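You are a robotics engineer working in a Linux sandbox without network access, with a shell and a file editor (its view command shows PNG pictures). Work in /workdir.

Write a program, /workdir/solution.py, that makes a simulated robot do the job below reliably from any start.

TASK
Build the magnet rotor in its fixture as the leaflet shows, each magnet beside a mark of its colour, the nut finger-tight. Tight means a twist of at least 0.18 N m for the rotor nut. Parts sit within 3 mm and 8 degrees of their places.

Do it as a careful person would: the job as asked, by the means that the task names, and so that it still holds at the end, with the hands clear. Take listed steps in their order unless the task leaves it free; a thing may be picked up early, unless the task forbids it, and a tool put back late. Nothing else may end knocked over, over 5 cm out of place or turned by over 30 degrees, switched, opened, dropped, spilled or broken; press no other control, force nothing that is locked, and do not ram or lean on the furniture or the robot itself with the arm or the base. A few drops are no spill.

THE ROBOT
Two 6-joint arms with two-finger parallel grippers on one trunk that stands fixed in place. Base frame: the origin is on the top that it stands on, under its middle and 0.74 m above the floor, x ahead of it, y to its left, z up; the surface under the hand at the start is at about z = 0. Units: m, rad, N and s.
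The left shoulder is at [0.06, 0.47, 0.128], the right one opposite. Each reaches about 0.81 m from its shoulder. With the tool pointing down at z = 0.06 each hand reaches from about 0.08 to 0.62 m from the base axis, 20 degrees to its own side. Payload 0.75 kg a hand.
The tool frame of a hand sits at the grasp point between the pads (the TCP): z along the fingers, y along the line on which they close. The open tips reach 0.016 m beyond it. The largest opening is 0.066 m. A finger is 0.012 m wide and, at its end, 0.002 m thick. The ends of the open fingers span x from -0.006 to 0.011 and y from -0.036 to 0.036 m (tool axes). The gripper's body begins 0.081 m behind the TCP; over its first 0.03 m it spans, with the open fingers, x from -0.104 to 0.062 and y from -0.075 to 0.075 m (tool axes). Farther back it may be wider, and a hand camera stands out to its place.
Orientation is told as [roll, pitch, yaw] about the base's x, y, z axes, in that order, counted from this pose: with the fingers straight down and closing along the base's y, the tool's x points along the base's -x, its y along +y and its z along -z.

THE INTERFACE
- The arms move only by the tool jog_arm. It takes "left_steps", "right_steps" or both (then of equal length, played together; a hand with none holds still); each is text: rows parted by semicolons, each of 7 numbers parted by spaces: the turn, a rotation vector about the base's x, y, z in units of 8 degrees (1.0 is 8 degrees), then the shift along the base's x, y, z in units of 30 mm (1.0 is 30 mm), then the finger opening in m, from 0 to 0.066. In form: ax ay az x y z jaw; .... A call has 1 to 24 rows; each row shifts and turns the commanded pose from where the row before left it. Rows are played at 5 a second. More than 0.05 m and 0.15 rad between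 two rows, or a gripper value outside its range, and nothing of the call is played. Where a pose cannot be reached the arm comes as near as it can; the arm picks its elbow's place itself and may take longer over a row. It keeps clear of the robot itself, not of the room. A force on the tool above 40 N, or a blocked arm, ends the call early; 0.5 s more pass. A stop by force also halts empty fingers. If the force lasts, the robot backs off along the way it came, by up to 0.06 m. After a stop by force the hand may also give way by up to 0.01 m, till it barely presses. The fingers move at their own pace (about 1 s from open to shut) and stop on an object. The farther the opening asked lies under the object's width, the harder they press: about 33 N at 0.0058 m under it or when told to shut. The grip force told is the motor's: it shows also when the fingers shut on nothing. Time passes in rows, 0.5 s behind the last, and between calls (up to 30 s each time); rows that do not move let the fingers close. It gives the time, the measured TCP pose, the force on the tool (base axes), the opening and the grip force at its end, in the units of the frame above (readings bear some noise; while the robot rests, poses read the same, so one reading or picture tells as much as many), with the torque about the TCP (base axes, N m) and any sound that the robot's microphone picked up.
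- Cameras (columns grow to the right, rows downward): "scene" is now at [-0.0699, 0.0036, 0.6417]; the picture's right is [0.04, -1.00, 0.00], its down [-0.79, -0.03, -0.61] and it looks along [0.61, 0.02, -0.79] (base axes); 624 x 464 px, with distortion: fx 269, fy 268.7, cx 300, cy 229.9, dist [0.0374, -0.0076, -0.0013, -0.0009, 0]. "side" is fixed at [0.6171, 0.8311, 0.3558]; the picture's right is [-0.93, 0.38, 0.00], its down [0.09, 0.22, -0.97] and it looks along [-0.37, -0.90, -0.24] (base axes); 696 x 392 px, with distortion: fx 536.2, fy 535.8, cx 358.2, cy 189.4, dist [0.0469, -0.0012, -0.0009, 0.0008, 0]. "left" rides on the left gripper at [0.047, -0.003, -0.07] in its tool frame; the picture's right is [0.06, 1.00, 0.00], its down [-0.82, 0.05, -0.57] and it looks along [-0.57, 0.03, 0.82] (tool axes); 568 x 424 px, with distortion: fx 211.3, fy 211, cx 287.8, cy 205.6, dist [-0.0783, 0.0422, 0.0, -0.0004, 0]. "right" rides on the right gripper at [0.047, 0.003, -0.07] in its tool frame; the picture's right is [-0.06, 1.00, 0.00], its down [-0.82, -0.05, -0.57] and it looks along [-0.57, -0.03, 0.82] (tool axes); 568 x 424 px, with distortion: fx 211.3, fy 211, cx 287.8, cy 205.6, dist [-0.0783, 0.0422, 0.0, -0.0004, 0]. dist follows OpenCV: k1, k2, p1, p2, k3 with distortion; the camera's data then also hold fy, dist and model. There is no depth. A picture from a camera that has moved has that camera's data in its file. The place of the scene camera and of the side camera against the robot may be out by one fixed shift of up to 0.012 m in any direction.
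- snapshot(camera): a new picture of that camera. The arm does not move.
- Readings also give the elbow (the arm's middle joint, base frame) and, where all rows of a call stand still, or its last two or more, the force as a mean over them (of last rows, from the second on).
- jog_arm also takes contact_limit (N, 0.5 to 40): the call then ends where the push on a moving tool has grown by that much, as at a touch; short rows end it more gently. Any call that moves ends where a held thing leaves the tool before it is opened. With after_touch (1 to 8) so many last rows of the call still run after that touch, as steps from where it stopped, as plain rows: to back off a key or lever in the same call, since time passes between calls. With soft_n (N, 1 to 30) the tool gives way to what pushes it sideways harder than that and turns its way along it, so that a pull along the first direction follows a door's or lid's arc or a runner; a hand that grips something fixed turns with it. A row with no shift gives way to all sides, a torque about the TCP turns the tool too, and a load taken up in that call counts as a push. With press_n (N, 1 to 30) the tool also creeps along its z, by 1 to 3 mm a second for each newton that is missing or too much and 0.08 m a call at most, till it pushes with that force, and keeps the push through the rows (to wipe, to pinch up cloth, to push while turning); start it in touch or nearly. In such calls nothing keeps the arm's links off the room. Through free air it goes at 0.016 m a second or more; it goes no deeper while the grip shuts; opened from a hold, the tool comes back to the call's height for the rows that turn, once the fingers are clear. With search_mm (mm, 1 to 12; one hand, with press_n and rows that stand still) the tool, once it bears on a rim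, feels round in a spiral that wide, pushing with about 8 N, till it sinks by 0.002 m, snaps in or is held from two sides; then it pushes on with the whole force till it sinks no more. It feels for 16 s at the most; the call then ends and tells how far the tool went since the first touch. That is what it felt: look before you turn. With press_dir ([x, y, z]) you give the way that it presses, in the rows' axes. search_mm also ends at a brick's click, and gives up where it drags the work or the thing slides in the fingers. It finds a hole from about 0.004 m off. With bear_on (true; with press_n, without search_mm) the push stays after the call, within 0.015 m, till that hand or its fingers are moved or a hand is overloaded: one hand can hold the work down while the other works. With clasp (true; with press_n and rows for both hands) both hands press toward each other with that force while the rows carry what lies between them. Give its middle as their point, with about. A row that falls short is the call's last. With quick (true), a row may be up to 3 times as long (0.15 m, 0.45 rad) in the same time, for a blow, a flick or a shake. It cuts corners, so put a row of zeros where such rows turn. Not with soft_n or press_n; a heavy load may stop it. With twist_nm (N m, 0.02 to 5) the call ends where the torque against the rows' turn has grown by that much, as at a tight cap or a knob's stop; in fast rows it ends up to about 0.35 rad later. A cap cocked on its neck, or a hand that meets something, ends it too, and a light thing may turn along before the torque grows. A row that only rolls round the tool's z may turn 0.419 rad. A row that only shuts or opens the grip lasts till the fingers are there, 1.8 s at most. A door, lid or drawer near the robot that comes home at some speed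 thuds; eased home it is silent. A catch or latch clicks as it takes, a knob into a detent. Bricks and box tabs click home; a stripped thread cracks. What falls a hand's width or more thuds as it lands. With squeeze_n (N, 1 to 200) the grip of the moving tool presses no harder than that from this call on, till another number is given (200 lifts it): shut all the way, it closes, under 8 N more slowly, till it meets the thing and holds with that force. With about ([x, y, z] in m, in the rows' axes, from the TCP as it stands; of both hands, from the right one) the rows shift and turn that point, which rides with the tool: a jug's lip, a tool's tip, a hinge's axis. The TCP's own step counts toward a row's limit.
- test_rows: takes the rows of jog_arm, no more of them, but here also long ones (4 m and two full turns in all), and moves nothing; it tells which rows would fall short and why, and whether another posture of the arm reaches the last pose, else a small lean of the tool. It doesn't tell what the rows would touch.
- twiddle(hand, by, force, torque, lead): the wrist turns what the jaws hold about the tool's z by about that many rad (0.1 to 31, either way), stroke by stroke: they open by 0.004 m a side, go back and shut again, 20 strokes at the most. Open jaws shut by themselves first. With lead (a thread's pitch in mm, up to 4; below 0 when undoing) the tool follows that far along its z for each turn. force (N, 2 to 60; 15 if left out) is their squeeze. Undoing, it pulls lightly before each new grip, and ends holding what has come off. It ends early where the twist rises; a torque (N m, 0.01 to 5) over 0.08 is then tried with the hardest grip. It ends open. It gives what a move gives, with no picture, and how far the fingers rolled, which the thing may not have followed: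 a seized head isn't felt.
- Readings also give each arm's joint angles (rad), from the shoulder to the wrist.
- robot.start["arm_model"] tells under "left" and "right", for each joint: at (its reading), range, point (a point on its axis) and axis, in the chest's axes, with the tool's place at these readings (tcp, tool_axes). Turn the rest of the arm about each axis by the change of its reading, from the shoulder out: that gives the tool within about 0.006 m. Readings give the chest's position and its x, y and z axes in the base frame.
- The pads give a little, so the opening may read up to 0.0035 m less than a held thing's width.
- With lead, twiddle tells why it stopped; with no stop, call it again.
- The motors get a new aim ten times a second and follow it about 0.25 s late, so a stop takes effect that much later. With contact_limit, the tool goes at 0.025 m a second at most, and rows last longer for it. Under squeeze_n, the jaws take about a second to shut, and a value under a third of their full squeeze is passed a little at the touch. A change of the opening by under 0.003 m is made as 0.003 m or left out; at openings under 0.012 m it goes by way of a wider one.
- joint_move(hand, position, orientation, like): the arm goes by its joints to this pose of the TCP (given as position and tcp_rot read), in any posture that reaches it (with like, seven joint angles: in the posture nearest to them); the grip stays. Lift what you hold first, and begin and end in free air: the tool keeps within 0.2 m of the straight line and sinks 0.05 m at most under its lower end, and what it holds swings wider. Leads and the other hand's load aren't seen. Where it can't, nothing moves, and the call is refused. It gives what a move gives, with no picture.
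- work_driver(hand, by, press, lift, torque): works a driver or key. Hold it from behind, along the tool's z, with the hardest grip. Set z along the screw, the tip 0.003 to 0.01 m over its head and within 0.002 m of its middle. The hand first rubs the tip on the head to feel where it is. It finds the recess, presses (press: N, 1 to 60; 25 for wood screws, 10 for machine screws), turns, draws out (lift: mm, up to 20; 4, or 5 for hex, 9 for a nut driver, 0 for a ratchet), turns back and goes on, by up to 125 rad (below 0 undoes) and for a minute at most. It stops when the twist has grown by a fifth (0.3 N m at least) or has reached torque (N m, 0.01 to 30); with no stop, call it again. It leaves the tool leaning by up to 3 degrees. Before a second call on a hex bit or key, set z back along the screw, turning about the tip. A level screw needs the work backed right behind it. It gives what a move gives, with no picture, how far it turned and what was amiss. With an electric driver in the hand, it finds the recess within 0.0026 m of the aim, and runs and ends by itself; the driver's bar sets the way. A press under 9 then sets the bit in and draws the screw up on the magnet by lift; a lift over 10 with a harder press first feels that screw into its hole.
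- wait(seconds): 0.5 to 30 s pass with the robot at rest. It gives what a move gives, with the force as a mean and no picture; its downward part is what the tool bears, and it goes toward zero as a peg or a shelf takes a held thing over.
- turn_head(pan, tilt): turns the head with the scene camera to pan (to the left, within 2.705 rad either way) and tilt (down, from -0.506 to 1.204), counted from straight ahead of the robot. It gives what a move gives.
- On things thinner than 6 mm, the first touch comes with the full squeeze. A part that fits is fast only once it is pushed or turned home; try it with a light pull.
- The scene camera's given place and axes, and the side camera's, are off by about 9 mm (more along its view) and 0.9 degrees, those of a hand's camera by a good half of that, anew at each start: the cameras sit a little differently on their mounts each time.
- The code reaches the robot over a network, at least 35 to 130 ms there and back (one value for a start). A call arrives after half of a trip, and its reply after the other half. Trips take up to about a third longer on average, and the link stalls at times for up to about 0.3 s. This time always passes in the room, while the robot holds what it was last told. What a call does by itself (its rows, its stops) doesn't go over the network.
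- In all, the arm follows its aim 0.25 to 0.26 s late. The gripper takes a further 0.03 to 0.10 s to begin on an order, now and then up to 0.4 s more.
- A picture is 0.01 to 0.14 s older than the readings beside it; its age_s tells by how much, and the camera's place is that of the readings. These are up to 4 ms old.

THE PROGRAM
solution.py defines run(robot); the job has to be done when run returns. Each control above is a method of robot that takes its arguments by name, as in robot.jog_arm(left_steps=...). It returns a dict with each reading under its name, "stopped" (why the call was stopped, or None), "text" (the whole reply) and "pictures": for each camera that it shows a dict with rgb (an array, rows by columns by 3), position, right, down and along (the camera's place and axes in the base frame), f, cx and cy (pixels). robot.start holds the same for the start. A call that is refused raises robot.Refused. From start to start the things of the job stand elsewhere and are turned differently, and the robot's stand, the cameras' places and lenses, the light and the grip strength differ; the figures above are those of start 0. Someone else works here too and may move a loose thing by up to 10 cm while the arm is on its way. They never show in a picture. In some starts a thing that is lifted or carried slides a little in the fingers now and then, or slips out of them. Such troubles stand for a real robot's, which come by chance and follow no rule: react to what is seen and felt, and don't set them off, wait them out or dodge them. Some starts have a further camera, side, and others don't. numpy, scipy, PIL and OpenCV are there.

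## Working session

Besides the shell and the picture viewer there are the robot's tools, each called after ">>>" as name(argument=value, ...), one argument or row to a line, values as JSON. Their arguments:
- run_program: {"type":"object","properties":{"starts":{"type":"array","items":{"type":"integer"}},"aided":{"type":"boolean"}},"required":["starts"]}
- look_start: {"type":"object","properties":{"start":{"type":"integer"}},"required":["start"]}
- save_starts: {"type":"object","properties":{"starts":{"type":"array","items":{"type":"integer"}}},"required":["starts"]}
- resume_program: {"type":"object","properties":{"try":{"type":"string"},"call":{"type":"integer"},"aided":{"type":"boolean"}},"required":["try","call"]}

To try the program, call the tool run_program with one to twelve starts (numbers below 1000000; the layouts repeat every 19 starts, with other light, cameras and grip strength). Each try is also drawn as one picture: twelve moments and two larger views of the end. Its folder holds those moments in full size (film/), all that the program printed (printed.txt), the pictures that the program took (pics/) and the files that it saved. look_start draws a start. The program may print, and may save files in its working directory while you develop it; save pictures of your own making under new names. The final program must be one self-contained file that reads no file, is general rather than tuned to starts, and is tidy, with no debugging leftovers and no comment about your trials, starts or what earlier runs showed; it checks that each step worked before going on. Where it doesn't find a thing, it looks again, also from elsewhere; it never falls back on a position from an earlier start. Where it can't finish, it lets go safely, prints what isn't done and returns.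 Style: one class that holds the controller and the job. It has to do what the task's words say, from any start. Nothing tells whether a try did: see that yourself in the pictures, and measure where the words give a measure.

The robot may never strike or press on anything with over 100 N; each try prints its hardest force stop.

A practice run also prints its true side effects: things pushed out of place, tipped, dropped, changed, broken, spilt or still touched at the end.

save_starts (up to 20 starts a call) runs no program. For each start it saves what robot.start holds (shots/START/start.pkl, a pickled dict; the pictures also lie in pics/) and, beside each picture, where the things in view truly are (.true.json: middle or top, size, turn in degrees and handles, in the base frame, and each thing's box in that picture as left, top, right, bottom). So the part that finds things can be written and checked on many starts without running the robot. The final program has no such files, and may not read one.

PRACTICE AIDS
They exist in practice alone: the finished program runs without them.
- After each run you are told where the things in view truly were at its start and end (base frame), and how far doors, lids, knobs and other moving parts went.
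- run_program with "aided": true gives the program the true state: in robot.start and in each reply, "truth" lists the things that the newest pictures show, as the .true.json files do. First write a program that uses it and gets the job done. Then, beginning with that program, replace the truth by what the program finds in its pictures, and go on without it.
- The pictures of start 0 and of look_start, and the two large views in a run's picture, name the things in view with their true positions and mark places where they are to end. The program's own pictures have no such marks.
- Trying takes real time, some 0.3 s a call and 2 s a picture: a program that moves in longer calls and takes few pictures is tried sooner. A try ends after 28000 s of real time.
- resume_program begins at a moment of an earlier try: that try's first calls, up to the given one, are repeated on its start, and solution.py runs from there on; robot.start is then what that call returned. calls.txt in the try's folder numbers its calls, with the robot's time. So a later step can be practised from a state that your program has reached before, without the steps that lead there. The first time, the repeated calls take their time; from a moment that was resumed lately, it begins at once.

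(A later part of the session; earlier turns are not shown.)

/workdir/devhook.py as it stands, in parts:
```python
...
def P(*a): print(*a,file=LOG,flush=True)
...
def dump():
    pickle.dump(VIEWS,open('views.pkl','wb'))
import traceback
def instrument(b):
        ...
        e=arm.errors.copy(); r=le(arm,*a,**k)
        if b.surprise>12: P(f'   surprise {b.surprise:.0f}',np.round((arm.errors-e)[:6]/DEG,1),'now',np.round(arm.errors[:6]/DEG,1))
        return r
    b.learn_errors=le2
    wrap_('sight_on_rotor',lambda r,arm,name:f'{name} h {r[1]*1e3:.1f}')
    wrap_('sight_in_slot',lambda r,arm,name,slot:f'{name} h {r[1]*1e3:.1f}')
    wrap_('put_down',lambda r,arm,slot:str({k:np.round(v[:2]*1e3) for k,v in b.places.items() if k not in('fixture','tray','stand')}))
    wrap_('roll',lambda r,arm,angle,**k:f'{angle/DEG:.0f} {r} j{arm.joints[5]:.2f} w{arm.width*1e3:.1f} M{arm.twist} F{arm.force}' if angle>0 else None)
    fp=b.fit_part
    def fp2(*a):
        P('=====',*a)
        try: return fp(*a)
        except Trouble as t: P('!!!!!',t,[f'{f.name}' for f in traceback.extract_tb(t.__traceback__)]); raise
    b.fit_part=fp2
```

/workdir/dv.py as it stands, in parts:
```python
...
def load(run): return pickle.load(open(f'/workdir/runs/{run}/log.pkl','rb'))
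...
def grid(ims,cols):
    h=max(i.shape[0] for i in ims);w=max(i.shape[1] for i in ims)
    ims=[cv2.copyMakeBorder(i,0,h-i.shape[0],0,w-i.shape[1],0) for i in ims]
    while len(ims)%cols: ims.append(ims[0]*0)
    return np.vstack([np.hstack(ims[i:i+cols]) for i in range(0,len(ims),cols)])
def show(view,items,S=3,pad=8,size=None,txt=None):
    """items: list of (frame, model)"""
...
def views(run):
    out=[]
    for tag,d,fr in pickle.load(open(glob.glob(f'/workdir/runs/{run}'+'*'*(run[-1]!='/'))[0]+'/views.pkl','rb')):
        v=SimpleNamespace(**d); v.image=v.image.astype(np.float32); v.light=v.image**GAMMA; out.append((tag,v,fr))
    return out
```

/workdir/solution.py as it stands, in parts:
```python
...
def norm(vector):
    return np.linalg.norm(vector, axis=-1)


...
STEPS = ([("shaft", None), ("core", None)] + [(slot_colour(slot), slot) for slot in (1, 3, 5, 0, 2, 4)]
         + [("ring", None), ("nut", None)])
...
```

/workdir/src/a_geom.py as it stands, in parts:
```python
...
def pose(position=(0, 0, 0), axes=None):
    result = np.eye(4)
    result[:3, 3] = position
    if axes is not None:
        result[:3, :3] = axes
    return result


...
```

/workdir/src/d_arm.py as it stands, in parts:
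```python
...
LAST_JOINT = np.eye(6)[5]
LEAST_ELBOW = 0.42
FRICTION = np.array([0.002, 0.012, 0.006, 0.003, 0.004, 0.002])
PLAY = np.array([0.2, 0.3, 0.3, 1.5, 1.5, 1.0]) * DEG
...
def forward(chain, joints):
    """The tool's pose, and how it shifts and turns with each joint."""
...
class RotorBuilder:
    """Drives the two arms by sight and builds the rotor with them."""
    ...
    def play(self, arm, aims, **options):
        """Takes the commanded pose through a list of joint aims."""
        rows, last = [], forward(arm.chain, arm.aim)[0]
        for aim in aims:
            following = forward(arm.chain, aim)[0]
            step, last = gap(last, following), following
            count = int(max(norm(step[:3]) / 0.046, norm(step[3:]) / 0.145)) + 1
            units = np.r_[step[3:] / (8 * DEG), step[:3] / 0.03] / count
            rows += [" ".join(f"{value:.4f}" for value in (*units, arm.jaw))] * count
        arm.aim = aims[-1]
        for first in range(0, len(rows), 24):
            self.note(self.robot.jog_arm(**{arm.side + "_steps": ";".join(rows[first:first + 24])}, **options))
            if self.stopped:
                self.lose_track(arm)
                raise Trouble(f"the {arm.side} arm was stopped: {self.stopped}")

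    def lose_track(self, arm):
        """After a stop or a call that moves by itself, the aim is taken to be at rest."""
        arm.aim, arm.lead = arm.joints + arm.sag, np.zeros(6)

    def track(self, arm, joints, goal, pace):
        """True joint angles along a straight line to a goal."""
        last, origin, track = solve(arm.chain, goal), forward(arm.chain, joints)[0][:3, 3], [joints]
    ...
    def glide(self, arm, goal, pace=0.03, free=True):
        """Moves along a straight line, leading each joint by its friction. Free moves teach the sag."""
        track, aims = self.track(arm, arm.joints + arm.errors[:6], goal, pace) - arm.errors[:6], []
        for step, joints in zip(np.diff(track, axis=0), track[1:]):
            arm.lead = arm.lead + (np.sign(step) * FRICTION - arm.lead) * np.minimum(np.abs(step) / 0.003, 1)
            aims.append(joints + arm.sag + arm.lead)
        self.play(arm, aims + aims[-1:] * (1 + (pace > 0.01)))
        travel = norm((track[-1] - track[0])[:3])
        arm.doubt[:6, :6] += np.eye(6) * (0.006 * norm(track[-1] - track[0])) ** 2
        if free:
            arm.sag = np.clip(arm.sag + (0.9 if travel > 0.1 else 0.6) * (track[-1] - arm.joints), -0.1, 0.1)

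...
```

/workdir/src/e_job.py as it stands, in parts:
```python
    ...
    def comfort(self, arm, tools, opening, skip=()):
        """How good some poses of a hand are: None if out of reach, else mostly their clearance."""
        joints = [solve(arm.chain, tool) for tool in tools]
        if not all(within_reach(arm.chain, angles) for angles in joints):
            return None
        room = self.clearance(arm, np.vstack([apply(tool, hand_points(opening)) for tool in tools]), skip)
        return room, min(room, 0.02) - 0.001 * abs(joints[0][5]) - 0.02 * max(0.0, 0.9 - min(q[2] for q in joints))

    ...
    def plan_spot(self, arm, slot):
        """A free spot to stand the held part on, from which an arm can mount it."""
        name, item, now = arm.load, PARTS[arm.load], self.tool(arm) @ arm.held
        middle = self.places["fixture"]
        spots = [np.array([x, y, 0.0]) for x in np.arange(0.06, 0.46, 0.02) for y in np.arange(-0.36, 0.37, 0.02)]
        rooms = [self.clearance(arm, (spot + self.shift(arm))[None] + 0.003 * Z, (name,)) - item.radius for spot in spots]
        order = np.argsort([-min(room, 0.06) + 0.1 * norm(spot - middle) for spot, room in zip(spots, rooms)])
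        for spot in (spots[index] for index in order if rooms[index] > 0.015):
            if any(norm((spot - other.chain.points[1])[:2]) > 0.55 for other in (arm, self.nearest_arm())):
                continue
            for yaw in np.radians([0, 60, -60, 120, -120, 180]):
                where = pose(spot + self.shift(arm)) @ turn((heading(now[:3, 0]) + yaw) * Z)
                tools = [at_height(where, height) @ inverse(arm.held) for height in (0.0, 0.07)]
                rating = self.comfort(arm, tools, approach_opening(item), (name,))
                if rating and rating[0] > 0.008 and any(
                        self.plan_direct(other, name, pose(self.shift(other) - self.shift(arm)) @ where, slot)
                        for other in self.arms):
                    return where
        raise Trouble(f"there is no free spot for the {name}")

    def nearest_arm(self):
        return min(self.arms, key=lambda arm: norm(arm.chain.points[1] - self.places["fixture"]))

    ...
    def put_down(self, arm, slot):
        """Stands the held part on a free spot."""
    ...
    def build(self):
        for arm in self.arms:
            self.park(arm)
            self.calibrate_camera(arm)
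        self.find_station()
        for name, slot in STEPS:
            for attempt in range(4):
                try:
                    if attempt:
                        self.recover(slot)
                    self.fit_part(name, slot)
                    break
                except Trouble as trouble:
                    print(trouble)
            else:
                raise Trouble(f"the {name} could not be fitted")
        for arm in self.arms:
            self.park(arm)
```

>>> run_program(
  starts=[0,101,102,103,104,105,106,107],
  aided=true,
)

```text
start 0: the program ran to its end; ended at 72 s after 30 calls; force stops 0; side effects: none; picture: runs/029_start0/film.png
truly, at the start (base frame, m): collared shaft middle [0.295, -0.2, 0.06], turned -121.0 degrees; rotor core middle [0.263, 0.075, 0.02], turned -37.0 degrees; red magnet middle [0.149, -0.266, 0.026], turned -90.0 degrees; blue magnet middle [0.201, -0.266, 0.026], turned -90.0 degrees; red magnet middle [0.149, -0.31, 0.026], turned -90.0 degrees; blue magnet middle [0.201, -0.31, 0.026], turned -90.0 degrees; red magnet middle [0.149, -0.354, 0.026], turned -90.0 degrees; blue magnet middle [0.201, -0.354, 0.026], turned -90.0 degrees; balance ring middle [0.292, 0.217, 0.005], turned 112.0 degrees; rotor nut middle [0.202, -0.195, 0.006], turned -6.0 degrees; leaflet middle [0.533, -0.206, 0.133], turned -105.0 degrees
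truly, at the end (base frame, m): collared shaft middle [0.295, -0.2, 0.06], turned -121.0 degrees; rotor core middle [0.263, 0.075, 0.02], turned -37.0 degrees; red magnet middle [0.149, -0.266, 0.026], turned -90.0 degrees; blue magnet middle [0.201, -0.266, 0.026], turned -90.0 degrees; red magnet middle [0.149, -0.31, 0.026], turned -90.0 degrees; blue magnet middle [0.201, -0.31, 0.026], turned -90.0 degrees; red magnet middle [0.149, -0.354, 0.026], turned -90.0 degrees; blue magnet middle [0.201, -0.354, 0.026], turned -90.0 degrees; balance ring middle [0.292, 0.217, 0.005], turned 112.0 degrees; rotor nut middle [0.202, -0.195, 0.006], turned -6.0 degrees; leaflet middle [0.533, -0.206, 0.133], turned -105.0 degrees

start 101: the program ran to its end; ended at 73 s after 30 calls; force stops 0; side effects: none; picture: runs/029_start101/film.png
truly, at the start (base frame, m): collared shaft middle [0.404, 0.146, 0.06], turned 32.0 degrees; rotor core middle [0.417, -0.032, 0.02], turned -18.0 degrees; red magnet middle [0.249, -0.166, 0.026], turned -90.0 degrees; blue magnet middle [0.301, -0.166, 0.026], turned -90.0 degrees; red magnet middle [0.249, -0.21, 0.026], turned -90.0 degrees; blue magnet middle [0.301, -0.21, 0.026], turned -90.0 degrees; red magnet middle [0.249, -0.254, 0.026], turned -90.0 degrees; blue magnet middle [0.301, -0.254, 0.026], turned -90.0 degrees; balance ring middle [0.359, 0.395, 0.005], turned 118.0 degrees; rotor nut middle [0.48, -0.234, 0.006], turned -174.0 degrees; leaflet middle [0.621, 0.08, 0.133], turned -92.0 degrees
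truly, at the end (base frame, m): collared shaft middle [0.404, 0.146, 0.06], turned 32.0 degrees; rotor core middle [0.417, -0.032, 0.02], turned -18.0 degrees; red magnet middle [0.249, -0.166, 0.026], turned -90.0 degrees; blue magnet middle [0.301, -0.166, 0.026], turned -90.0 degrees; red magnet middle [0.249, -0.21, 0.026], turned -90.0 degrees; blue magnet middle [0.301, -0.21, 0.026], turned -90.0 degrees; red magnet middle [0.249, -0.254, 0.026], turned -90.0 degrees; blue magnet middle [0.301, -0.254, 0.026], turned -90.0 degrees; balance ring middle [0.359, 0.395, 0.005], turned 118.0 degrees; rotor nut middle [0.48, -0.234, 0.006], turned -174.0 degrees

start 102: the program ran to its end; ended at 72 s after 30 calls; force stops 0; side effects: none; picture: runs/029_start102/film.png
truly, at the start (base frame, m): collared shaft middle [0.25, 0.407, 0.06], turned 19.0 degrees; rotor core middle [0.36, 0.188, 0.02], turned -138.0 degrees; red magnet middle [0.149, -0.116, 0.026], turned -90.0 degrees; blue magnet middle [0.201, -0.116, 0.026], turned -90.0 degrees; red magnet middle [0.149, -0.16, 0.026], turned -90.0 degrees; blue magnet middle [0.201, -0.16, 0.026], turned -90.0 degrees; red magnet middle [0.149, -0.204, 0.026], turned -90.0 degrees; blue magnet middle [0.201, -0.204, 0.026], turned -90.0 degrees; balance ring middle [0.336, -0.066, 0.005], turned 119.0 degrees; rotor nut middle [0.266, -0.226, 0.006], turned 118.0 degrees; leaflet middle [0.565, 0.099, 0.133], turned -93.0 degrees
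truly, at the end (base frame, m): collared shaft middle [0.25, 0.407, 0.06], turned 19.0 degrees; rotor core middle [0.36, 0.188, 0.02], turned -138.0 degrees; red magnet middle [0.149, -0.116, 0.026], turned -90.0 degrees; blue magnet middle [0.201, -0.116, 0.026], turned -90.0 degrees; red magnet middle [0.149, -0.16, 0.026], turned -90.0 degrees; blue magnet middle [0.201, -0.16, 0.026], turned -90.0 degrees; red magnet middle [0.149, -0.204, 0.026], turned -90.0 degrees; blue magnet middle [0.201, -0.204, 0.026], turned -90.0 degrees; balance ring middle [0.336, -0.066, 0.005], turned 119.0 degrees; rotor nut middle [0.266, -0.226, 0.006], turned 118.0 degrees

start 103: the program ran to its end; ended at 74 s after 30 calls; force stops 0; side effects: none; picture: runs/029_start103/film.png
truly, at the start (base frame, m): collared shaft middle [0.439, 0.186, 0.06], turned 159.0 degrees; rotor core middle [0.516, 0.294, 0.02], turned -58.0 degrees; red magnet middle [0.299, -0.116, 0.026], turned -90.0 degrees; blue magnet middle [0.351, -0.116, 0.026], turned -90.0 degrees; red magnet middle [0.299, -0.16, 0.026], turned -90.0 degrees; blue magnet middle [0.351, -0.16, 0.026], turned -90.0 degrees; red magnet middle [0.299, -0.204, 0.026], turned -90.0 degrees; blue magnet middle [0.351, -0.204, 0.026], turned -90.0 degrees; balance ring middle [0.141, 0.152, 0.005], turned 32.0 degrees; rotor nut middle [0.416, -0.176, 0.006], turned -136.0 degrees; leaflet middle [0.657, -0.004, 0.133], turned -76.0 degrees
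truly, at the end (base frame, m): collared shaft middle [0.439, 0.186, 0.06], turned 159.0 degrees; rotor core middle [0.516, 0.294, 0.02], turned -58.0 degrees; red magnet middle [0.299, -0.116, 0.026], turned -90.0 degrees; blue magnet middle [0.351, -0.116, 0.026], turned -90.0 degrees; red magnet middle [0.299, -0.16, 0.026], turned -90.0 degrees; blue magnet middle [0.351, -0.16, 0.026], turned -90.0 degrees; red magnet middle [0.299, -0.204, 0.026], turned -90.0 degrees; blue magnet middle [0.351, -0.204, 0.026], turned -90.0 degrees; balance ring middle [0.141, 0.152, 0.005], turned 32.0 degrees; rotor nut middle [0.416, -0.176, 0.006], turned -136.0 degrees

start 104: the program ran to its end; ended at 71 s after 30 calls; force stops 0; side effects: none; picture: runs/029_start104/film.png
truly, at the start (base frame, m): collared shaft middle [0.143, -0.018, 0.06], turned 71.0 degrees; rotor core middle [0.353, 0.278, 0.02], turned 13.0 degrees; red magnet middle [0.249, -0.166, 0.026], turned -90.0 degrees; blue magnet middle [0.301, -0.166, 0.026], turned -90.0 degrees; red magnet middle [0.249, -0.21, 0.026], turned -90.0 degrees; blue magnet middle [0.301, -0.21, 0.026], turned -90.0 degrees; red magnet middle [0.249, -0.254, 0.026], turned -90.0 degrees; blue magnet middle [0.301, -0.254, 0.026], turned -90.0 degrees; balance ring middle [0.255, 0.277, 0.005], turned -28.0 degrees; rotor nut middle [0.302, -0.081, 0.006], turned -151.0 degrees; leaflet middle [0.565, 0.035, 0.133], turned -85.0 degrees
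truly, at the end (base frame, m): collared shaft middle [0.143, -0.018, 0.06], turned 71.0 degrees; rotor core middle [0.353, 0.278, 0.02], turned 13.0 degrees; red magnet middle [0.249, -0.166, 0.026], turned -90.0 degrees; blue magnet middle [0.301, -0.166, 0.026], turned -90.0 degrees; red magnet middle [0.249, -0.21, 0.026], turned -90.0 degrees; blue magnet middle [0.301, -0.21, 0.026], turned -90.0 degrees; red magnet middle [0.249, -0.254, 0.026], turned -90.0 degrees; blue magnet middle [0.301, -0.254, 0.026], turned -90.0 degrees; balance ring middle [0.255, 0.277, 0.005], turned -28.0 degrees; rotor nut middle [0.302, -0.081, 0.006], turned -151.0 degrees

start 105: the program ran to its end; ended at 69 s after 30 calls; force stops 0; side effects: none; picture: runs/029_start105/film.png
truly, at the start (base frame, m): collared shaft middle [0.186, -0.147, 0.06], turned 101.0 degrees; rotor core middle [0.101, -0.136, 0.02], turned -180.0 degrees; red magnet middle [0.149, -0.216, 0.026], turned -90.0 degrees; blue magnet middle [0.201, -0.216, 0.026], turned -90.0 degrees; red magnet middle [0.149, -0.26, 0.026], turned -90.0 degrees; blue magnet middle [0.201, -0.26, 0.026], turned -90.0 degrees; red magnet middle [0.149, -0.304, 0.026], turned -90.0 degrees; blue magnet middle [0.201, -0.304, 0.026], turned -90.0 degrees; balance ring middle [0.197, 0.239, 0.005], turned 26.0 degrees; rotor nut middle [0.275, -0.173, 0.006], turned 105.0 degrees; leaflet middle [0.47, -0.142, 0.133], turned -81.0 degrees
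truly, at the end (base frame, m): collared shaft middle [0.186, -0.147, 0.06], turned 101.0 degrees; rotor core middle [0.101, -0.136, 0.02], turned -180.0 degrees; red magnet middle [0.149, -0.216, 0.026], turned -90.0 degrees; blue magnet middle [0.201, -0.216, 0.026], turned -90.0 degrees; red magnet middle [0.149, -0.26, 0.026], turned -90.0 degrees; blue magnet middle [0.201, -0.26, 0.026], turned -90.0 degrees; red magnet middle [0.149, -0.304, 0.026], turned -90.0 degrees; blue magnet middle [0.201, -0.304, 0.026], turned -90.0 degrees; balance ring middle [0.197, 0.239, 0.005], turned 26.0 degrees; rotor nut middle [0.275, -0.173, 0.006], turned 105.0 degrees; leaflet middle [0.47, -0.142, 0.133], turned -81.0 degrees

start 106: the program ran to its end; ended at 73 s after 30 calls; force stops 0; side effects: none; picture: runs/029_start106/film.png
truly, at the start (base frame, m): collared shaft middle [0.436, 0.146, 0.06], turned -105.0 degrees; rotor core middle [0.376, -0.007, 0.02], turned 120.0 degrees; red magnet middle [0.199, -0.216, 0.026], turned -90.0 degrees; blue magnet middle [0.251, -0.216, 0.026], turned -90.0 degrees; red magnet middle [0.199, -0.26, 0.026], turned -90.0 degrees; blue magnet middle [0.251, -0.26, 0.026], turned -90.0 degrees; red magnet middle [0.199, -0.304, 0.026], turned -90.0 degrees; blue magnet middle [0.251, -0.304, 0.026], turned -90.0 degrees; balance ring middle [0.222, 0.046, 0.005], turned 9.0 degrees; rotor nut middle [0.418, -0.216, 0.006], turned 137.0 degrees; leaflet middle [0.598, -0.065, 0.133], turned -91.0 degrees
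truly, at the end (base frame, m): collared shaft middle [0.436, 0.146, 0.06], turned -105.0 degrees; rotor core middle [0.376, -0.007, 0.02], turned 120.0 degrees; red magnet middle [0.199, -0.216, 0.026], turned -90.0 degrees; blue magnet middle [0.251, -0.216, 0.026], turned -90.0 degrees; red magnet middle [0.199, -0.26, 0.026], turned -90.0 degrees; blue magnet middle [0.251, -0.26, 0.026], turned -90.0 degrees; red magnet middle [0.199, -0.304, 0.026], turned -90.0 degrees; blue magnet middle [0.251, -0.304, 0.026], turned -90.0 degrees; balance ring middle [0.222, 0.046, 0.005], turned 9.0 degrees; rotor nut middle [0.418, -0.216, 0.006], turned 137.0 degrees

start 107: the program ran to its end; ended at 73 s after 30 calls; force stops 0; side effects: none; picture: runs/029_start107/film.png
truly, at the start (base frame, m): collared shaft middle [0.401, 0.202, 0.06], turned 57.0 degrees; rotor core middle [0.111, 0.323, 0.02], turned -139.0 degrees; red magnet middle [0.249, -0.116, 0.026], turned -90.0 degrees; blue magnet middle [0.301, -0.116, 0.026], turned -90.0 degrees; red magnet middle [0.249, -0.16, 0.026], turned -90.0 degrees; blue magnet middle [0.301, -0.16, 0.026], turned -90.0 degrees; red magnet middle [0.249, -0.204, 0.026], turned -90.0 degrees; blue magnet middle [0.301, -0.204, 0.026], turned -90.0 degrees; balance ring middle [0.13, 0.154, 0.005], turned 129.0 degrees; rotor nut middle [0.409, 0.023, 0.006], turned -75.0 degrees; leaflet middle [0.587, 0.118, 0.133], turned -97.0 degrees
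truly, at the end (base frame, m): collared shaft middle [0.401, 0.202, 0.06], turned 57.0 degrees; rotor core middle [0.111, 0.323, 0.02], turned -139.0 degrees; red magnet middle [0.249, -0.116, 0.026], turned -90.0 degrees; blue magnet middle [0.301, -0.116, 0.026], turned -90.0 degrees; red magnet middle [0.249, -0.16, 0.026], turned -90.0 degrees; blue magnet middle [0.301, -0.16, 0.026], turned -90.0 degrees; red magnet middle [0.249, -0.204, 0.026], turned -90.0 degrees; blue magnet middle [0.301, -0.204, 0.026], turned -90.0 degrees; balance ring middle [0.13, 0.154, 0.005], turned 129.0 degrees; rotor nut middle [0.409, 0.023, 0.006], turned -75.0 degrees
```

```bash
cd /workdir && cat runs/029_start*/log.txt | cut -c1-400
```

```text
r e0.86:-17 e0.64:-21 e0.73:26 e1.01:20 e0.66:-20 e0.88:23 e0.64:-21 e1.08:20 e0.65:-22 e1.35:16 [-0.004 -0.012  0.006]
l e0.86:-18 e0.65:-20 e0.73:24 e1.02:18 e0.63:-20 e0.89:22 e0.63:-20 e1.10:18 e0.64:-21 e1.36:15 [-0.007 -0.009  0.007]
r e0.87:-19 e0.61:-22 e0.74:25 e1.02:21 e0.66:-22 e0.87:23 e0.63:-22 e1.10:20 e0.63:-22 e1.37:15 [ 0.003 -0.012 -0.004]
l e0.86:-18 e0.62:-21 e0.72:25 e1.02:20 e0.63:-21 e0.90:21 e0.62:-21 e1.10:19 e0.63:-21 e1.39:14 [-0.002 -0.003 -0.003]
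r e0.85:-18 e0.63:-21 e0.77:24 e1.01:20 e0.64:-20 e0.89:22 e0.64:-20 e1.08:19 e0.63:-20 e1.38:15 [-0.002 -0.005 -0.002]
l e0.86:-18 e0.62:-21 e0.75:25 e1.01:20 e0.64:-20 e0.90:22 e0.61:-16 e1.10:19 e0.63:-21 e1.39:15 [-0.007  0.004 -0.009]
r e0.87:-18 e0.63:-22 e0.74:26 e1.00:20 e0.65:-22 e0.89:23 e0.65:-22 e1.07:19 e0.64:-21 e1.38:15 [-0.003 -0.004 -0.   ]
l e0.85:-17 e0.62:-19 e0.75:25 e1.02:19 e0.62:-19 e0.90:21 e0.60:-19 e1.13:18 e0.61:-19 e1.38:13 [-0.018  0.025 -0.019]
r e0.86:-19 e0.62:-22 e0.74:25 e1.01:20 e0.64:-22 e0.91:22 e0.63:-21 e1.09:19 e0.63:-21 e1.39:14 [-0.007 -0.013  0.01 ]
l e0.87:-18 e0.64:-20 e0.75:25 e1.00:19 e0.64:-21 e0.89:21 e0.64:-20 e1.09:19 e0.63:-22 e1.38:15 [-0.    -0.003 -0.006]
r e0.86:-18 e0.62:-22 e0.73:24 e1.03:20 e0.66:-21 e0.87:23 e0.65:-22 e1.07:19 e0.63:-21 e1.37:15 [-0.009 -0.007  0.005]
l e0.86:-17 e0.63:-20 e0.74:24 e1.02:20 e0.64:-19 e0.89:22 e0.64:-12 e1.09:18 e0.64:-20 e1.37:13 [-0.007 -0.011  0.007]
r e0.83:-20 e0.63:-24 e0.77:26 e1.01:21 e0.64:-22 e0.89:24 e0.63:-22 e1.08:20 e0.62:-17 e1.38:16 [-0.009 -0.003  0.003]
l e0.86:-18 e0.63:-21 e0.73:24 e1.02:19 e0.62:-21 e0.90:22 e0.63:-20 e1.09:18 e0.64:-20 e1.37:16 [ 0.001 -0.004 -0.006]
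r e0.87:-19 e0.59:-22 e0.76:24 e1.02:21 e0.63:-22 e0.90:22 e0.63:-22 e1.09:19 e0.63:-22 e1.39:15 [-0.007 -0.002 -0.002]
l e0.86:-18 e0.64:-21 e0.73:25 e1.01:19 e0.63:-21 e0.92:20 e0.64:-21 e1.07:19 e0.66:-20 e1.35:15 [-0.002 -0.004 -0.003]
```

```bash
cd /workdir
python - <<'EOF'
import re
p='src/d_arm.py'; s=open(p).read()
s=s.replace('LEAST_ELBOW = 0.42\n','LEAST_ELBOW, LEAST_AIM = 0.52, 0.42  # the arm is straight at an elbow angle of 0.19\n')
s=s.replace('''        rows, last = [], forward(arm.chain, arm.aim)[0]
        for aim in aims:
''','''        rows, last = [], forward(arm.chain, arm.aim)[0]
        aims = np.array(aims)
        aims[:, 2] = np.maximum(aims[:, 2], LEAST_AIM)
        for aim in aims:
''')
s=s.replace('''                self.lose_track(arm)
                raise''','''                arm.aim, arm.lead = arm.joints + arm.sag, np.zeros(6)
                if "left the tool" in self.stopped:
                    arm.load = None
                raise''')
s=s.replace('''    def lose_track(self, arm):
        """After a stop or a call that moves by itself, the aim is taken to be at rest."""
        arm.aim, arm.lead = arm.joints + arm.sag, np.zeros(6)

''','')
s=s.replace('''        """Moves along a straight line, leading each joint by its friction. Free moves teach the sag."""
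''','''        """Moves along a straight line, leading each joint by its friction. Free moves teach the sag.

        A stretched arm with a load bends slowly, since its friction then reads as a hard push."""
''')
s=s.replace('''            aims.append(joints + arm.sag + arm.lead)
''','''            count = 1 + int(bool(arm.load) * (step[1] < 0) * max(step[2], 0) / max(0.015, 0.15 * (joints[2] - 0.7)))
            aims += [joints - step * rest / count + arm.sag + arm.lead for rest in reversed(range(count))]
''')
open(p,'w').write(s)
p='src/e_job.py'; s=open(p).read()
s=s.replace('''        order = np.argsort([-min(room, 0.06) + 0.1 * norm(spot - middle) for spot, room in zip(spots, rooms)])
        for spot in (spots[index] for index in order if rooms[index] > 0.015):
            if any(norm((spot - other.chain.points[1])[:2]) > 0.55 for other in (arm, self.nearest_arm())):
                continue
''','''        spans = [max(norm((spot - other.chain.points[1])[:2]) for other in (arm, self.nearest_arm())) for spot in spots]
        order = np.argsort([-min(room, 0.05) + 0.1 * norm(spot - middle) + 0.5 * max(span - 0.49, 0)
                            for spot, room, span in zip(spots, rooms, spans)])
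        for spot in (spots[index] for index in order if rooms[index] > 0.015 and spans[index] < 0.55):
''')
s=s.replace("min(room, 0.02) - 0.001 * abs(joints[0][5]) - 0.02 * max(0.0, 0.9 - min(q[2] for q in joints))","min(room, 0.02) - 0.001 * abs(joints[0][5]) - 0.025 * max(0.0, 1.0 - min(q[2] for q in joints))")
s=s.replace("for attempt in range(4):\n                try:","for attempt in range(7):\n                try:")
s=s.replace('''        for name, slot in STEPS:
''','''        self.work()

    def work(self):
        for name, slot in STEPS[len(self.mounted):]:
''')
open(p,'w').write(s)
p='devhook.py'; s=open(p).read()
s=s.replace('''    fp=b.fit_part
    def fp2(*a):
        P('=====',*a)
''','''    fp=b.fit_part
    class Proxy:
        def __init__(s,r): s.r=r
        def __getattr__(s,k):
            f=getattr(s.r,k)
            if not callable(f) or k=='Refused': return f
            def g(*a,**kw): b.calls+=1; return f(*a,**kw)
            return g
    b.robot=Proxy(b.robot)
    def fp2(*a):
        st={k:v for k,v in vars(b).items() if not callable(v) and k not in('robot','view','fitted','last','leaflet')}
        STATES.append((b.calls,a,zlib.compress(pickle.dumps((st,b.leaflet.astype(np.float16)))))); pickle.dump(STATES,open('states.pkl','wb'))
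        P('=====',*a,f'[{len(STATES)-1}]')
''').replace('import traceback','import traceback,zlib,base64\nSTATES=[]')
open(p,'w').write(s)
EOF
cat > d6.py <<'EOF'
def start_dev(robot):
    if 'STATE' in globals():
        b=RotorBuilder.__new__(RotorBuilder); b.robot=robot; st,leaf=pickle.loads(zlib.decompress(base64.b64decode(STATE)))
        vars(b).update(st); b.leaflet=leaf.astype(np.float32); n=b.calls; instrument(b); b.calls=n; b.last={'time_s':0}
        return b
    b=RotorBuilder(robot); instrument(b); return b
def run(robot):
    b=start_dev(robot)
    try: b.work() if 'STATE' in globals() else b.build()
    except Exception: P(traceback.format_exc()[-900:]); print('FAILED',traceback.format_exc()[-200:])
    finally: dump()
EOF
cat > build.py <<'EOF'
import glob,sys,pickle,base64
# usage: build.py [devfile[,devfile2] [rundir stateindex]]  -> solution.py
s=''.join(open(f).read() for f in sorted(glob.glob('/workdir/src/[a-z]_*.py')))
if len(sys.argv)>1: s+='\n\n'+open('/workdir/devhook.py').read()+'\n'+'\n'.join(open(f).read() for f in sys.argv[1].split(','))
if len(sys.argv)>2:
    call,step,blob=pickle.load(open(f'/workdir/runs/{sys.argv[2]}/states.pkl','rb'))[int(sys.argv[3])]
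    s+=f'\nSTATE={base64.b64encode(blob).decode()!r}\n'; print('call',call,step)
open('/workdir/solution.py','w').write(s.rstrip()+'\n')
EOF
cat > sm.sh <<'EOF'
for d in runs/$1_*; do echo "## $d $(grep -c . $d/calls.txt) calls"; grep -E '^=====|^!!!!!|^[0-9]+ put_down|Error|^[0-9]+ sight_on_rotor|^[0-9]+ sight_in_slot' $d/log.txt | sed 's/===== //; s/ None//; s/^[0-9]* sight_on_rotor [a-z]* //; s/^[0-9]* sight_in_slot [a-z]* //; s/^[0-9]* put_down.*/put_down/; s/'"'"'fp2'"'"', '"'"'fit_part'"'"', //; s/, '"'"'g'"'"'//g; s/; the commanded pose is now the measured one//; s/ (the readings are from after the stop)//; s/, .glide., .play.//; s/ was stopped: stopped in//; s/ ([a-z]* hand)//' | tr -d "'" | tr '\n' ';' | sed 's/;h / h/g' | cut -c1-1500; echo; done
EOF
python build.py d6.py; python -c "import ast;ast.parse(open('solution.py').read())"
```

```text
(no output)
```

>>> run_program(
  starts=[6,8,9,12,15,18],
  aided=true,
)

```text
start 6: the program ran to its end; ended at 961 s after 792 calls; force stops 0; side effects: none; picture: runs/030_start6/film.png
truly, at the start (base frame, m): collared shaft middle [0.404, 0.146, 0.06], turned 32.0 degrees; rotor core middle [0.417, -0.032, 0.02], turned -18.0 degrees; red magnet middle [0.249, -0.166, 0.026], turned -90.0 degrees; blue magnet middle [0.301, -0.166, 0.026], turned -90.0 degrees; red magnet middle [0.249, -0.21, 0.026], turned -90.0 degrees; blue magnet middle [0.301, -0.21, 0.026], turned -90.0 degrees; red magnet middle [0.249, -0.254, 0.026], turned -90.0 degrees; blue magnet middle [0.301, -0.254, 0.026], turned -90.0 degrees; balance ring middle [0.359, 0.395, 0.005], turned 118.0 degrees; rotor nut middle [0.48, -0.234, 0.006], turned -174.0 degrees; leaflet middle [0.621, 0.08, 0.133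], turned -92.0 degrees
truly, at the end (base frame, m): collared shaft middle [0.31, 0.0, 0.07], turned -94.0 degrees; rotor core middle [0.31, -0.001, 0.078], turned -93.0 degrees; red magnet middle [0.321, 0.017, 0.078], turned -123.0 degrees; blue magnet middle [0.331, -0.002, 0.078], turned 177.0 degrees; red magnet middle [0.289, 0.0, 0.078], turned -3.0 degrees; blue magnet middle [0.3, 0.018, 0.078], turned 117.0 degrees; red magnet middle [0.319, -0.02, 0.078], turned -63.0 degrees; blue magnet middle [0.298, -0.018, 0.078], turned -123.0 degrees; balance ring middle [0.31, 0.0, 0.103], turned 2.0 degrees; rotor nut middle [0.31, 0.0, 0.113], turned -138.0 degrees

start 8: the program ran to its end; ended at 1321 s after 1059 calls; force stops 0; side effects: none; picture: runs/030_start8/film.png
truly, at the start (base frame, m): collared shaft middle [0.439, 0.186, 0.06], turned 159.0 degrees; rotor core middle [0.516, 0.294, 0.02], turned -58.0 degrees; red magnet middle [0.299, -0.116, 0.026], turned -90.0 degrees; blue magnet middle [0.351, -0.116, 0.026], turned -90.0 degrees; red magnet middle [0.299, -0.16, 0.026], turned -90.0 degrees; blue magnet middle [0.351, -0.16, 0.026], turned -90.0 degrees; red magnet middle [0.299, -0.204, 0.026], turned -90.0 degrees; blue magnet middle [0.351, -0.204, 0.026], turned -90.0 degrees; balance ring middle [0.141, 0.152, 0.005], turned 32.0 degrees; rotor nut middle [0.416, -0.176, 0.006], turned -136.0 degrees; leaflet middle [0.657, -0.004, 0.133], turned -76.0 degrees
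truly, at the end (base frame, m): collared shaft middle [0.36, 0.049, 0.07], turned -94.0 degrees; rotor core middle [0.36, 0.049, 0.078], turned -94.0 degrees; red magnet middle [0.372, 0.067, 0.078], turned -124.0 degrees; blue magnet middle [0.382, 0.048, 0.078], turned 176.0 degrees; red magnet middle [0.34, 0.051, 0.078], turned 176.0 degrees; blue magnet middle [0.351, 0.068, 0.078], turned -64.0 degrees; red magnet middle [0.37, 0.03, 0.078], turned 116.0 degrees; blue magnet middle [0.349, 0.032, 0.078], turned -124.0 degrees; balance ring middle [0.36, 0.05, 0.103], turned 75.0 degrees; rotor nut middle [0.36, 0.049, 0.113], turned -147.0 degrees

start 9: the program ran to its end; ended at 1033 s after 799 calls; force stops 0; side effects: none; picture: runs/030_start9/film.png
truly, at the start (base frame, m): collared shaft middle [0.143, -0.018, 0.06], turned 71.0 degrees; rotor core middle [0.353, 0.277, 0.02], turned 13.0 degrees; red magnet middle [0.249, -0.166, 0.026], turned -90.0 degrees; blue magnet middle [0.301, -0.166, 0.026], turned -90.0 degrees; red magnet middle [0.249, -0.21, 0.026], turned -90.0 degrees; blue magnet middle [0.301, -0.21, 0.026], turned -90.0 degrees; red magnet middle [0.249, -0.254, 0.026], turned -90.0 degrees; blue magnet middle [0.301, -0.254, 0.026], turned -90.0 degrees; balance ring middle [0.255, 0.277, 0.005], turned -28.0 degrees; rotor nut middle [0.302, -0.081, 0.006], turned -151.0 degrees; leaflet middle [0.565, 0.035, 0.133], turned -85.0 degrees
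truly, at the end (base frame, m): collared shaft middle [0.31, 0.0, 0.07], turned -94.0 degrees; rotor core middle [0.31, -0.001, 0.078], turned -93.0 degrees; red magnet middle [0.321, 0.017, 0.078], turned 57.0 degrees; blue magnet middle [0.331, -0.002, 0.078], turned 177.0 degrees; red magnet middle [0.289, 0.0, 0.078], turned -3.0 degrees; blue magnet middle [0.301, 0.018, 0.078], turned -63.0 degrees; red magnet middle [0.32, -0.019, 0.078], turned -63.0 degrees; blue magnet middle [0.298, -0.018, 0.078], turned 57.0 degrees; balance ring middle [0.31, 0.0, 0.103], turned -154.0 degrees; rotor nut middle [0.31, 0.0, 0.113], turned -84.0 degrees

start 12: the program ran to its end; ended at 944 s after 723 calls; force stops 0; side effects: pm magnet3 is still touched; picture: runs/030_start12/film.png
truly, at the start (base frame, m): collared shaft middle [0.401, 0.202, 0.06], turned 57.0 degrees; rotor core middle [0.111, 0.323, 0.02], turned -139.0 degrees; red magnet middle [0.249, -0.116, 0.026], turned -90.0 degrees; blue magnet middle [0.301, -0.116, 0.026], turned -90.0 degrees; red magnet middle [0.249, -0.16, 0.026], turned -90.0 degrees; blue magnet middle [0.301, -0.16, 0.026], turned -90.0 degrees; red magnet middle [0.249, -0.204, 0.026], turned -90.0 degrees; blue magnet middle [0.301, -0.204, 0.026], turned -90.0 degrees; balance ring middle [0.13, 0.154, 0.005], turned 129.0 degrees; rotor nut middle [0.409, 0.023, 0.006], turned -75.0 degrees; leaflet middle [0.587, 0.118, 0.133], turned -97.0 degrees
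truly, at the end (base frame, m): collared shaft middle [0.31, 0.05, 0.07], turned -90.0 degrees; rotor core middle [0.31, 0.05, 0.078], turned -90.0 degrees; red magnet middle [0.32, 0.068, 0.078], turned 60.0 degrees; blue magnet middle [0.331, 0.05, 0.078], turned 0.0 degrees; red magnet middle [0.289, 0.049, 0.078], turned 0.0 degrees; blue magnet middle [0.194, 0.055, 0.04], turned 120.0 degrees; red magnet middle [0.321, 0.031, 0.078], turned 120.0 degrees; blue magnet middle [0.301, -0.204, 0.026], turned -90.0 degrees; balance ring middle [0.13, 0.154, 0.005], turned 129.0 degrees; rotor nut middle [0.409, 0.023, 0.006], turned -75.0 degrees; leaflet middle [0.587, 0.118, 0.133], turned -97.0 degrees
the blue does not sit well in the fingers
the blue does not sit well in the fingers
the blue does not sit well in the fingers
the blue does not sit well in the fingers
the blue does not sit well in the fingers
the blue does not sit well in the fingers
the blue does not sit well in the fingers
FAILED py", line 1485, in build
    self.work()
    ~~~~~~~~~^^
  File "solution.py", line 1498, in work
    raise Trouble(f"the {name} could not be fitted")
<run_path>.Trouble: the blue could not be fitted

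start 15: the program ran to its end; ended at 1351 s after 1055 calls; force stops 0; side effects: none; picture: runs/030_start15/film.png
truly, at the start (base frame, m): collared shaft middle [0.155, 0.312, 0.06], turned -47.0 degrees; rotor core middle [0.241, 0.138, 0.02], turned -38.0 degrees; red magnet middle [0.049, -0.116, 0.026], turned -90.0 degrees; blue magnet middle [0.101, -0.116, 0.026], turned -90.0 degrees; red magnet middle [0.049, -0.16, 0.026], turned -90.0 degrees; blue magnet middle [0.101, -0.16, 0.026], turned -90.0 degrees; red magnet middle [0.049, -0.204, 0.026], turned -90.0 degrees; blue magnet middle [0.101, -0.204, 0.026], turned -90.0 degrees; balance ring middle [0.263, 0.343, 0.005], turned -169.0 degrees; rotor nut middle [0.175, 0.032, 0.006], turned -121.0 degrees; leaflet middle [0.439, 0.072, 0.133], turned -99.0 degrees
truly, at the end (base frame, m): collared shaft middle [0.11, 0.05, 0.07], turned -93.0 degrees; rotor core middle [0.11, 0.049, 0.078], turned -93.0 degrees; red magnet middle [0.121, 0.067, 0.078], turned 56.0 degrees; blue magnet middle [0.131, 0.048, 0.078], turned -3.0 degrees; red magnet middle [0.089, 0.051, 0.078], turned 177.0 degrees; blue magnet middle [0.1, 0.068, 0.078], turned -63.0 degrees; red magnet middle [0.119, 0.031, 0.078], turned 117.0 degrees; blue magnet middle [0.098, 0.032, 0.078], turned 57.0 degrees; balance ring middle [0.11, 0.05, 0.103], turned 146.0 degrees; rotor nut middle [0.11, 0.05, 0.113], turned -166.0 degrees; leaflet middle [0.439, 0.072, 0.133], turned -99.0 degrees
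the left arm was stopped: stopped in row 5 (left hand): the held thing left the tool; the commanded pose is now the measured one
the right arm was stopped: stopped in row 6 (right hand): the held thing left the tool; the commanded pose is now the measured one
the core does not show on the shaft
the core does not show on the shaft
the left arm was stopped: stopped in row 7 (left hand): the held thing left the tool; the commanded pose is now the measured one
the left arm was stopped: stopped in row 7 (left hand): the held thing left the tool; the commanded pose is now the measured one

start 18: the program ran to its end; ended at 361 s after 279 calls; force stops 0; side effects: none; picture: runs/030_start18/film.png
truly, at the start (base frame, m): collared shaft middle [0.157, -0.073, 0.06], turned -120.0 degrees; rotor core middle [0.366, 0.09, 0.02], turned -171.0 degrees; red magnet middle [0.249, -0.166, 0.026], turned -90.0 degrees; blue magnet middle [0.301, -0.166, 0.026], turned -90.0 degrees; red magnet middle [0.249, -0.21, 0.026], turned -90.0 degrees; blue magnet middle [0.301, -0.21, 0.026], turned -90.0 degrees; red magnet middle [0.249, -0.254, 0.026], turned -90.0 degrees; blue magnet middle [0.301, -0.254, 0.026], turned -90.0 degrees; balance ring middle [0.142, 0.13, 0.005], turned -5.0 degrees; rotor nut middle [0.323, -0.083, 0.006], turned -165.0 degrees; leaflet middle [0.651, -0.119, 0.133], turned -91.0 degrees
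truly, at the end (base frame, m): collared shaft middle [0.31, 0.0, 0.07], turned -89.0 degrees; rotor core middle [0.366, 0.09, 0.02], turned -171.0 degrees; red magnet middle [0.249, -0.166, 0.026], turned -90.0 degrees; blue magnet middle [0.301, -0.166, 0.026], turned -90.0 degrees; red magnet middle [0.249, -0.21, 0.026], turned -90.0 degrees; blue magnet middle [0.301, -0.21, 0.026], turned -90.0 degrees; red magnet middle [0.249, -0.254, 0.026], turned -90.0 degrees; blue magnet middle [0.301, -0.254, 0.026], turned -90.0 degrees; balance ring middle [0.142, 0.13, 0.005], turned -5.0 degrees; rotor nut middle [0.323, -0.083, 0.006], turned -165.0 degrees; leaflet middle [0.651, -0.119, 0.133], turned -91.0 degrees
the shaft does not show on the shaft
the shaft is not where it seemed to be
the shaft is not where it seemed to be
the shaft is no longer where it was
the shaft is not where it seemed to be
the shaft is not where it seemed to be
the shaft is not where it seemed to be
FAILED y", line 1485, in build
    self.work()
    ~~~~~~~~~^^
  File "solution.py", line 1498, in work
    raise Trouble(f"the {name} could not be fitted")
<run_path>.Trouble: the shaft could not be fitted
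```

```bash
cd /workdir; sh sm.sh 030
```

```text
## runs/030_start12 723 calls
shaft [0] h0.7;core [1] h-1.3;red 1 [2];put_down h0.0;red 3 [3];put_down h0.0;red 5 [4];put_down h0.0;blue 0 [5];put_down h0.0;blue 2 [6];put_down;!!!!! the blue does not sit well in the fingers [mount, cl2, check_load];put_down;blue 2 [7];!!!!! the blue does not sit well in the fingers [mount, cl2, check_load];put_down;blue 2 [8];!!!!! the blue does not sit well in the fingers [mount, cl2, check_load];

## runs/030_start15 1055 calls
shaft [0];!!!!! the left arm row 5: the held thing left the tool [mount, travel];shaft [1] h1.1;core [2] h-0.9;red 1 [3] h0.0;red 3 [4];!!!!! the right arm row 6: the held thing left the tool [fetch, pick_magnet, take];red 3 [5];!!!!! the core does not show on the shaft [mount, sight_seat, sight_core];put_down;red 3 [6] h0.0;red 5 [7] h0.0;blue 0 [8] h0.0;blue 2 [9] h0.0;blue 4 [10];!!!!! the core does not show on the shaft [mount, sight_seat, sight_core];put_down;blue 4 [11] h0.0;ring [12] h-2.1;nut [13];put_down;!!!!! the left arm row 7: the held thing left the tool [fetch, pick_loose, take];nut [14];!!!!! the left arm row 7: the held thing left the tool [fetch, pick_loose, take];nut [15] h10.3 h9.4 h8.8 h8.0 h7.4 h6.5 h5.6 h4.9 h3.7 h3.4 h2.1 h1.9 h1.2 h1.2;

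## runs/030_start18 279 calls
shaft [0];put_down;!!!!! the shaft does not show on the shaft [check_fit, sight_on_rotor];shaft [1];!!!!! the shaft is not where it seemed to be [fetch, pick_loose];shaft [2];!!!!! the shaft is not where it seemed to be [fetch, pick_loose];shaft [3];!!!!! the shaft is no longer where it was [fetch, pick_loose, find_key];shaft [4];!!!!! the shaft is not where it seemed to be [fetch, pick_loose];shaft [5];!!!!! the shaft is not where it seemed to be [fetch, pick_loose];shaft [6];!!!!! the shaft is not where it seemed to be [fetch, pick_loose];

## runs/030_start6 792 calls
shaft [0] h-0.4;core [1];put_down h-0.5;red 1 [2] h0.0;red 3 [3] h0.0;red 5 [4] h0.0;blue 0 [5] h0.0;blue 2 [6] h0.0;blue 4 [7] h0.0;ring [8] h-4.4;nut [9] h9.2 h7.2 h6.0 h5.4 h3.9 h3.1 h1.7 h0.7 h0.8;

## runs/030_start8 1059 calls
shaft [0] h-1.6;core [1] h-1.5;red 1 [2];put_down h0.0;red 3 [3];put_down h0.0;red 5 [4];put_down h0.0;blue 0 [5];put_down h0.0;blue 2 [6];put_down h0.0;blue 4 [7];put_down h0.0;ring [8] h-2.9;nut [9];put_down h11.3 h9.5 h7.7 h7.0 h5.5 h4.1 h3.2 h1.3 h1.3;

## runs/030_start9 799 calls
shaft [0] h0.0;core [1] h-0.7;red 1 [2];put_down h0.0;red 3 [3] h0.0;red 5 [4] h0.0;blue 0 [5] h0.0;blue 2 [6] h0.0;blue 4 [7] h0.0;ring [8] h-1.5;nut [9];put_down h10.1 h9.3 h8.0 h7.0 h5.1 h4.1 h2.8 h1.0 h0.8;
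```

```bash
cd /workdir && grep -B4 -m1 '!!!!!' runs/030_start18/log.txt | cut -c1-250; grep -B7 -m1 '!!!!!' runs/030_start12/log.txt | cut -c1-250;  grep -B6 'does not show on' runs/030_start15/log.txt | cut -c1-200
```

```text
208 sink shaft (0.4,0.3,29.5|1) (0.1,0.5,27.9|1) (0.1,0.1,26.7|0) (0.2,-0.1,25.9|1) (0.8,0.5,23.4|2) (0.7,0.3,21.8|3) F7 e0.86
216 sink shaft (0.7,0.3,21.8|3) (1.3,0.0,21.3|8) (3.5,0.6,15.7|5) (3.4,0.8,13.4|6) (2.6,0.9,8.3|5) (2.2,0.9,5.7|3) (1.9,0.7,2.3|4) (1.8,0.4,-1.1|11) (1.9,-0.2,-1.2|12) F16 e0.95
   surprise 33 [ 0.6 -0.2  0.4 -1.  -0.1  0.3] now [-0.3 -0.3  0.1  3.7 -2.6  0.6]
222 sight #54 l rotor_edges01 q0.97 [ 0.1  1.4 -0. ] [-0.4  0.2 -0.1]
!!!!! the shaft does not show on the shaft ['fp2', 'fit_part', 'check_fit', 'g', 'sight_on_rotor']
765 sight #101 l magnet_edgesblue q0.93 [ 3.9  4.  -6.7] [ 1.9 -0.5 -2.4]
769 sight #102 l magnet_edgesblue0.0 q0.80 [-0.3  0.6 -0.4] [ 0.4 -0.1 -1.4]
771 sight #103 l magnet_edgesblue0.0 q0.97 [1.  0.1 3.5] [ 1.1  1.1 -0.1]
773 sink None (0.6,-0.5,15.7|4) (-0.3,-0.0,11.8|4) (0.1,-0.7,7.9|4) F4 e1.45
777 sink None (0.1,-0.7,7.9|4) (-0.5,0.9,5.0|4) (-0.5,0.3,3.3|4) (-0.4,0.2,1.9|4) (-0.1,-0.2,-0.3|4) F4 e1.46
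780 held #104 blue q1.00 w4.0 [-0.5  0.1  0.5] [ 0.  -0.6  0. ]
793 held #105 blue q0.70 w4.0 [0. 0. 0.] [0. 0. 0.]
!!!!! the blue does not sit well in the fingers ['fp2', 'fit_part', 'mount', 'cl2', 'check_load']
404 held #78 red q0.82 w3.9 [1.8 0.1 0.5] [ 0.  -1.9 -0.3]
404 sight #79 r core_edges1 q0.17 NONE [127.5  52.2  63.9] [ 0.3 -2.8 -0.4]
404 sight #80 r core_edges1 q0.84 [-19.4  14.2  -0.1] [0.2 0.1 0.6]
406 held #81 red q0.93 w3.9 [-0. -0. -0.] [-0.  0.  0.]
406 sight #82 r core_edges1 q0.14 NONE [125.6  46.3  60.3] [-0.1 -1.2 -0.7]
406 sight #83 r core_edges1 q0.21 NONE [110.2  55.2  59.9] [-0.2  0.6  0.4]
!!!!! the core does not show on the shaft ['fp2', 'fit_part', 'mount', 'sight_seat', 'sight_core']
--
716 sink None (-0.2,-1.0,14.4|5) (-0.3,-0.2,10.7|5) (0.2,0.3,7.1|5) F5 e2.29
719 sink None (0.2,0.3,7.1|5) (0.0,-0.0,5.0|6) (0.1,-0.1,2.9|5) (0.2,0.2,1.5|3) (-0.0,-0.3,-0.7|5) F5 e2.30
723 held #158 blue q1.00 w3.9 [-0.6 -0.1 -0.4] [-0.2  0.9 -0.1]
732 held #159 blue q0.73 w3.9 [ 0. -0.  0.] [-0. -0.  0.]
732 sight #160 r core_edges5 q0.21 NONE [132.7  42.1  57.4] [-0.2  0.5  1.4]
732 sight #161 r core_edges5 q0.17 NONE [126.3  46.8  52.3] [ 0.1 -0.5  1.1]
!!!!! the core does not show on the shaft ['fp2', 'fit_part', 'mount', 'sight_seat', 'sight_core']
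```

```bash
cd /workdir && python - <<'EOF'
from dv import *
V=views('030_start18'); t,v,fr=V[54]
a=show(v,[(fr[0]@pose(.01*Z),shaft_edges)],S=2,pad=40,size=400,txt='18 #54')
V=views('030_start12'); t,v,fr=V[105]; print(t)
b=show(v,[(fr[0],partial(magnet_edges,colour='blue'))],S=4,pad=40,size=400,txt='12 #105')
t,v,fr=V[106]; print(t)
b2=show(v,[(fr[0],partial(magnet_edges,colour='blue'))],S=4,pad=40,size=400,txt='12 #106')
V=views('030_start15'); out=[a,b,b2]
for i in (79,83,160):
    t,v,fr=V[i]; out.append(show(v,[(fr[0],core_edges)],S=2,pad=70,size=400,txt=f'15 #{i}'))
cv2.imwrite('v/a.png',grid(out,3))
EOF
```

```text
held blue
held blue
```

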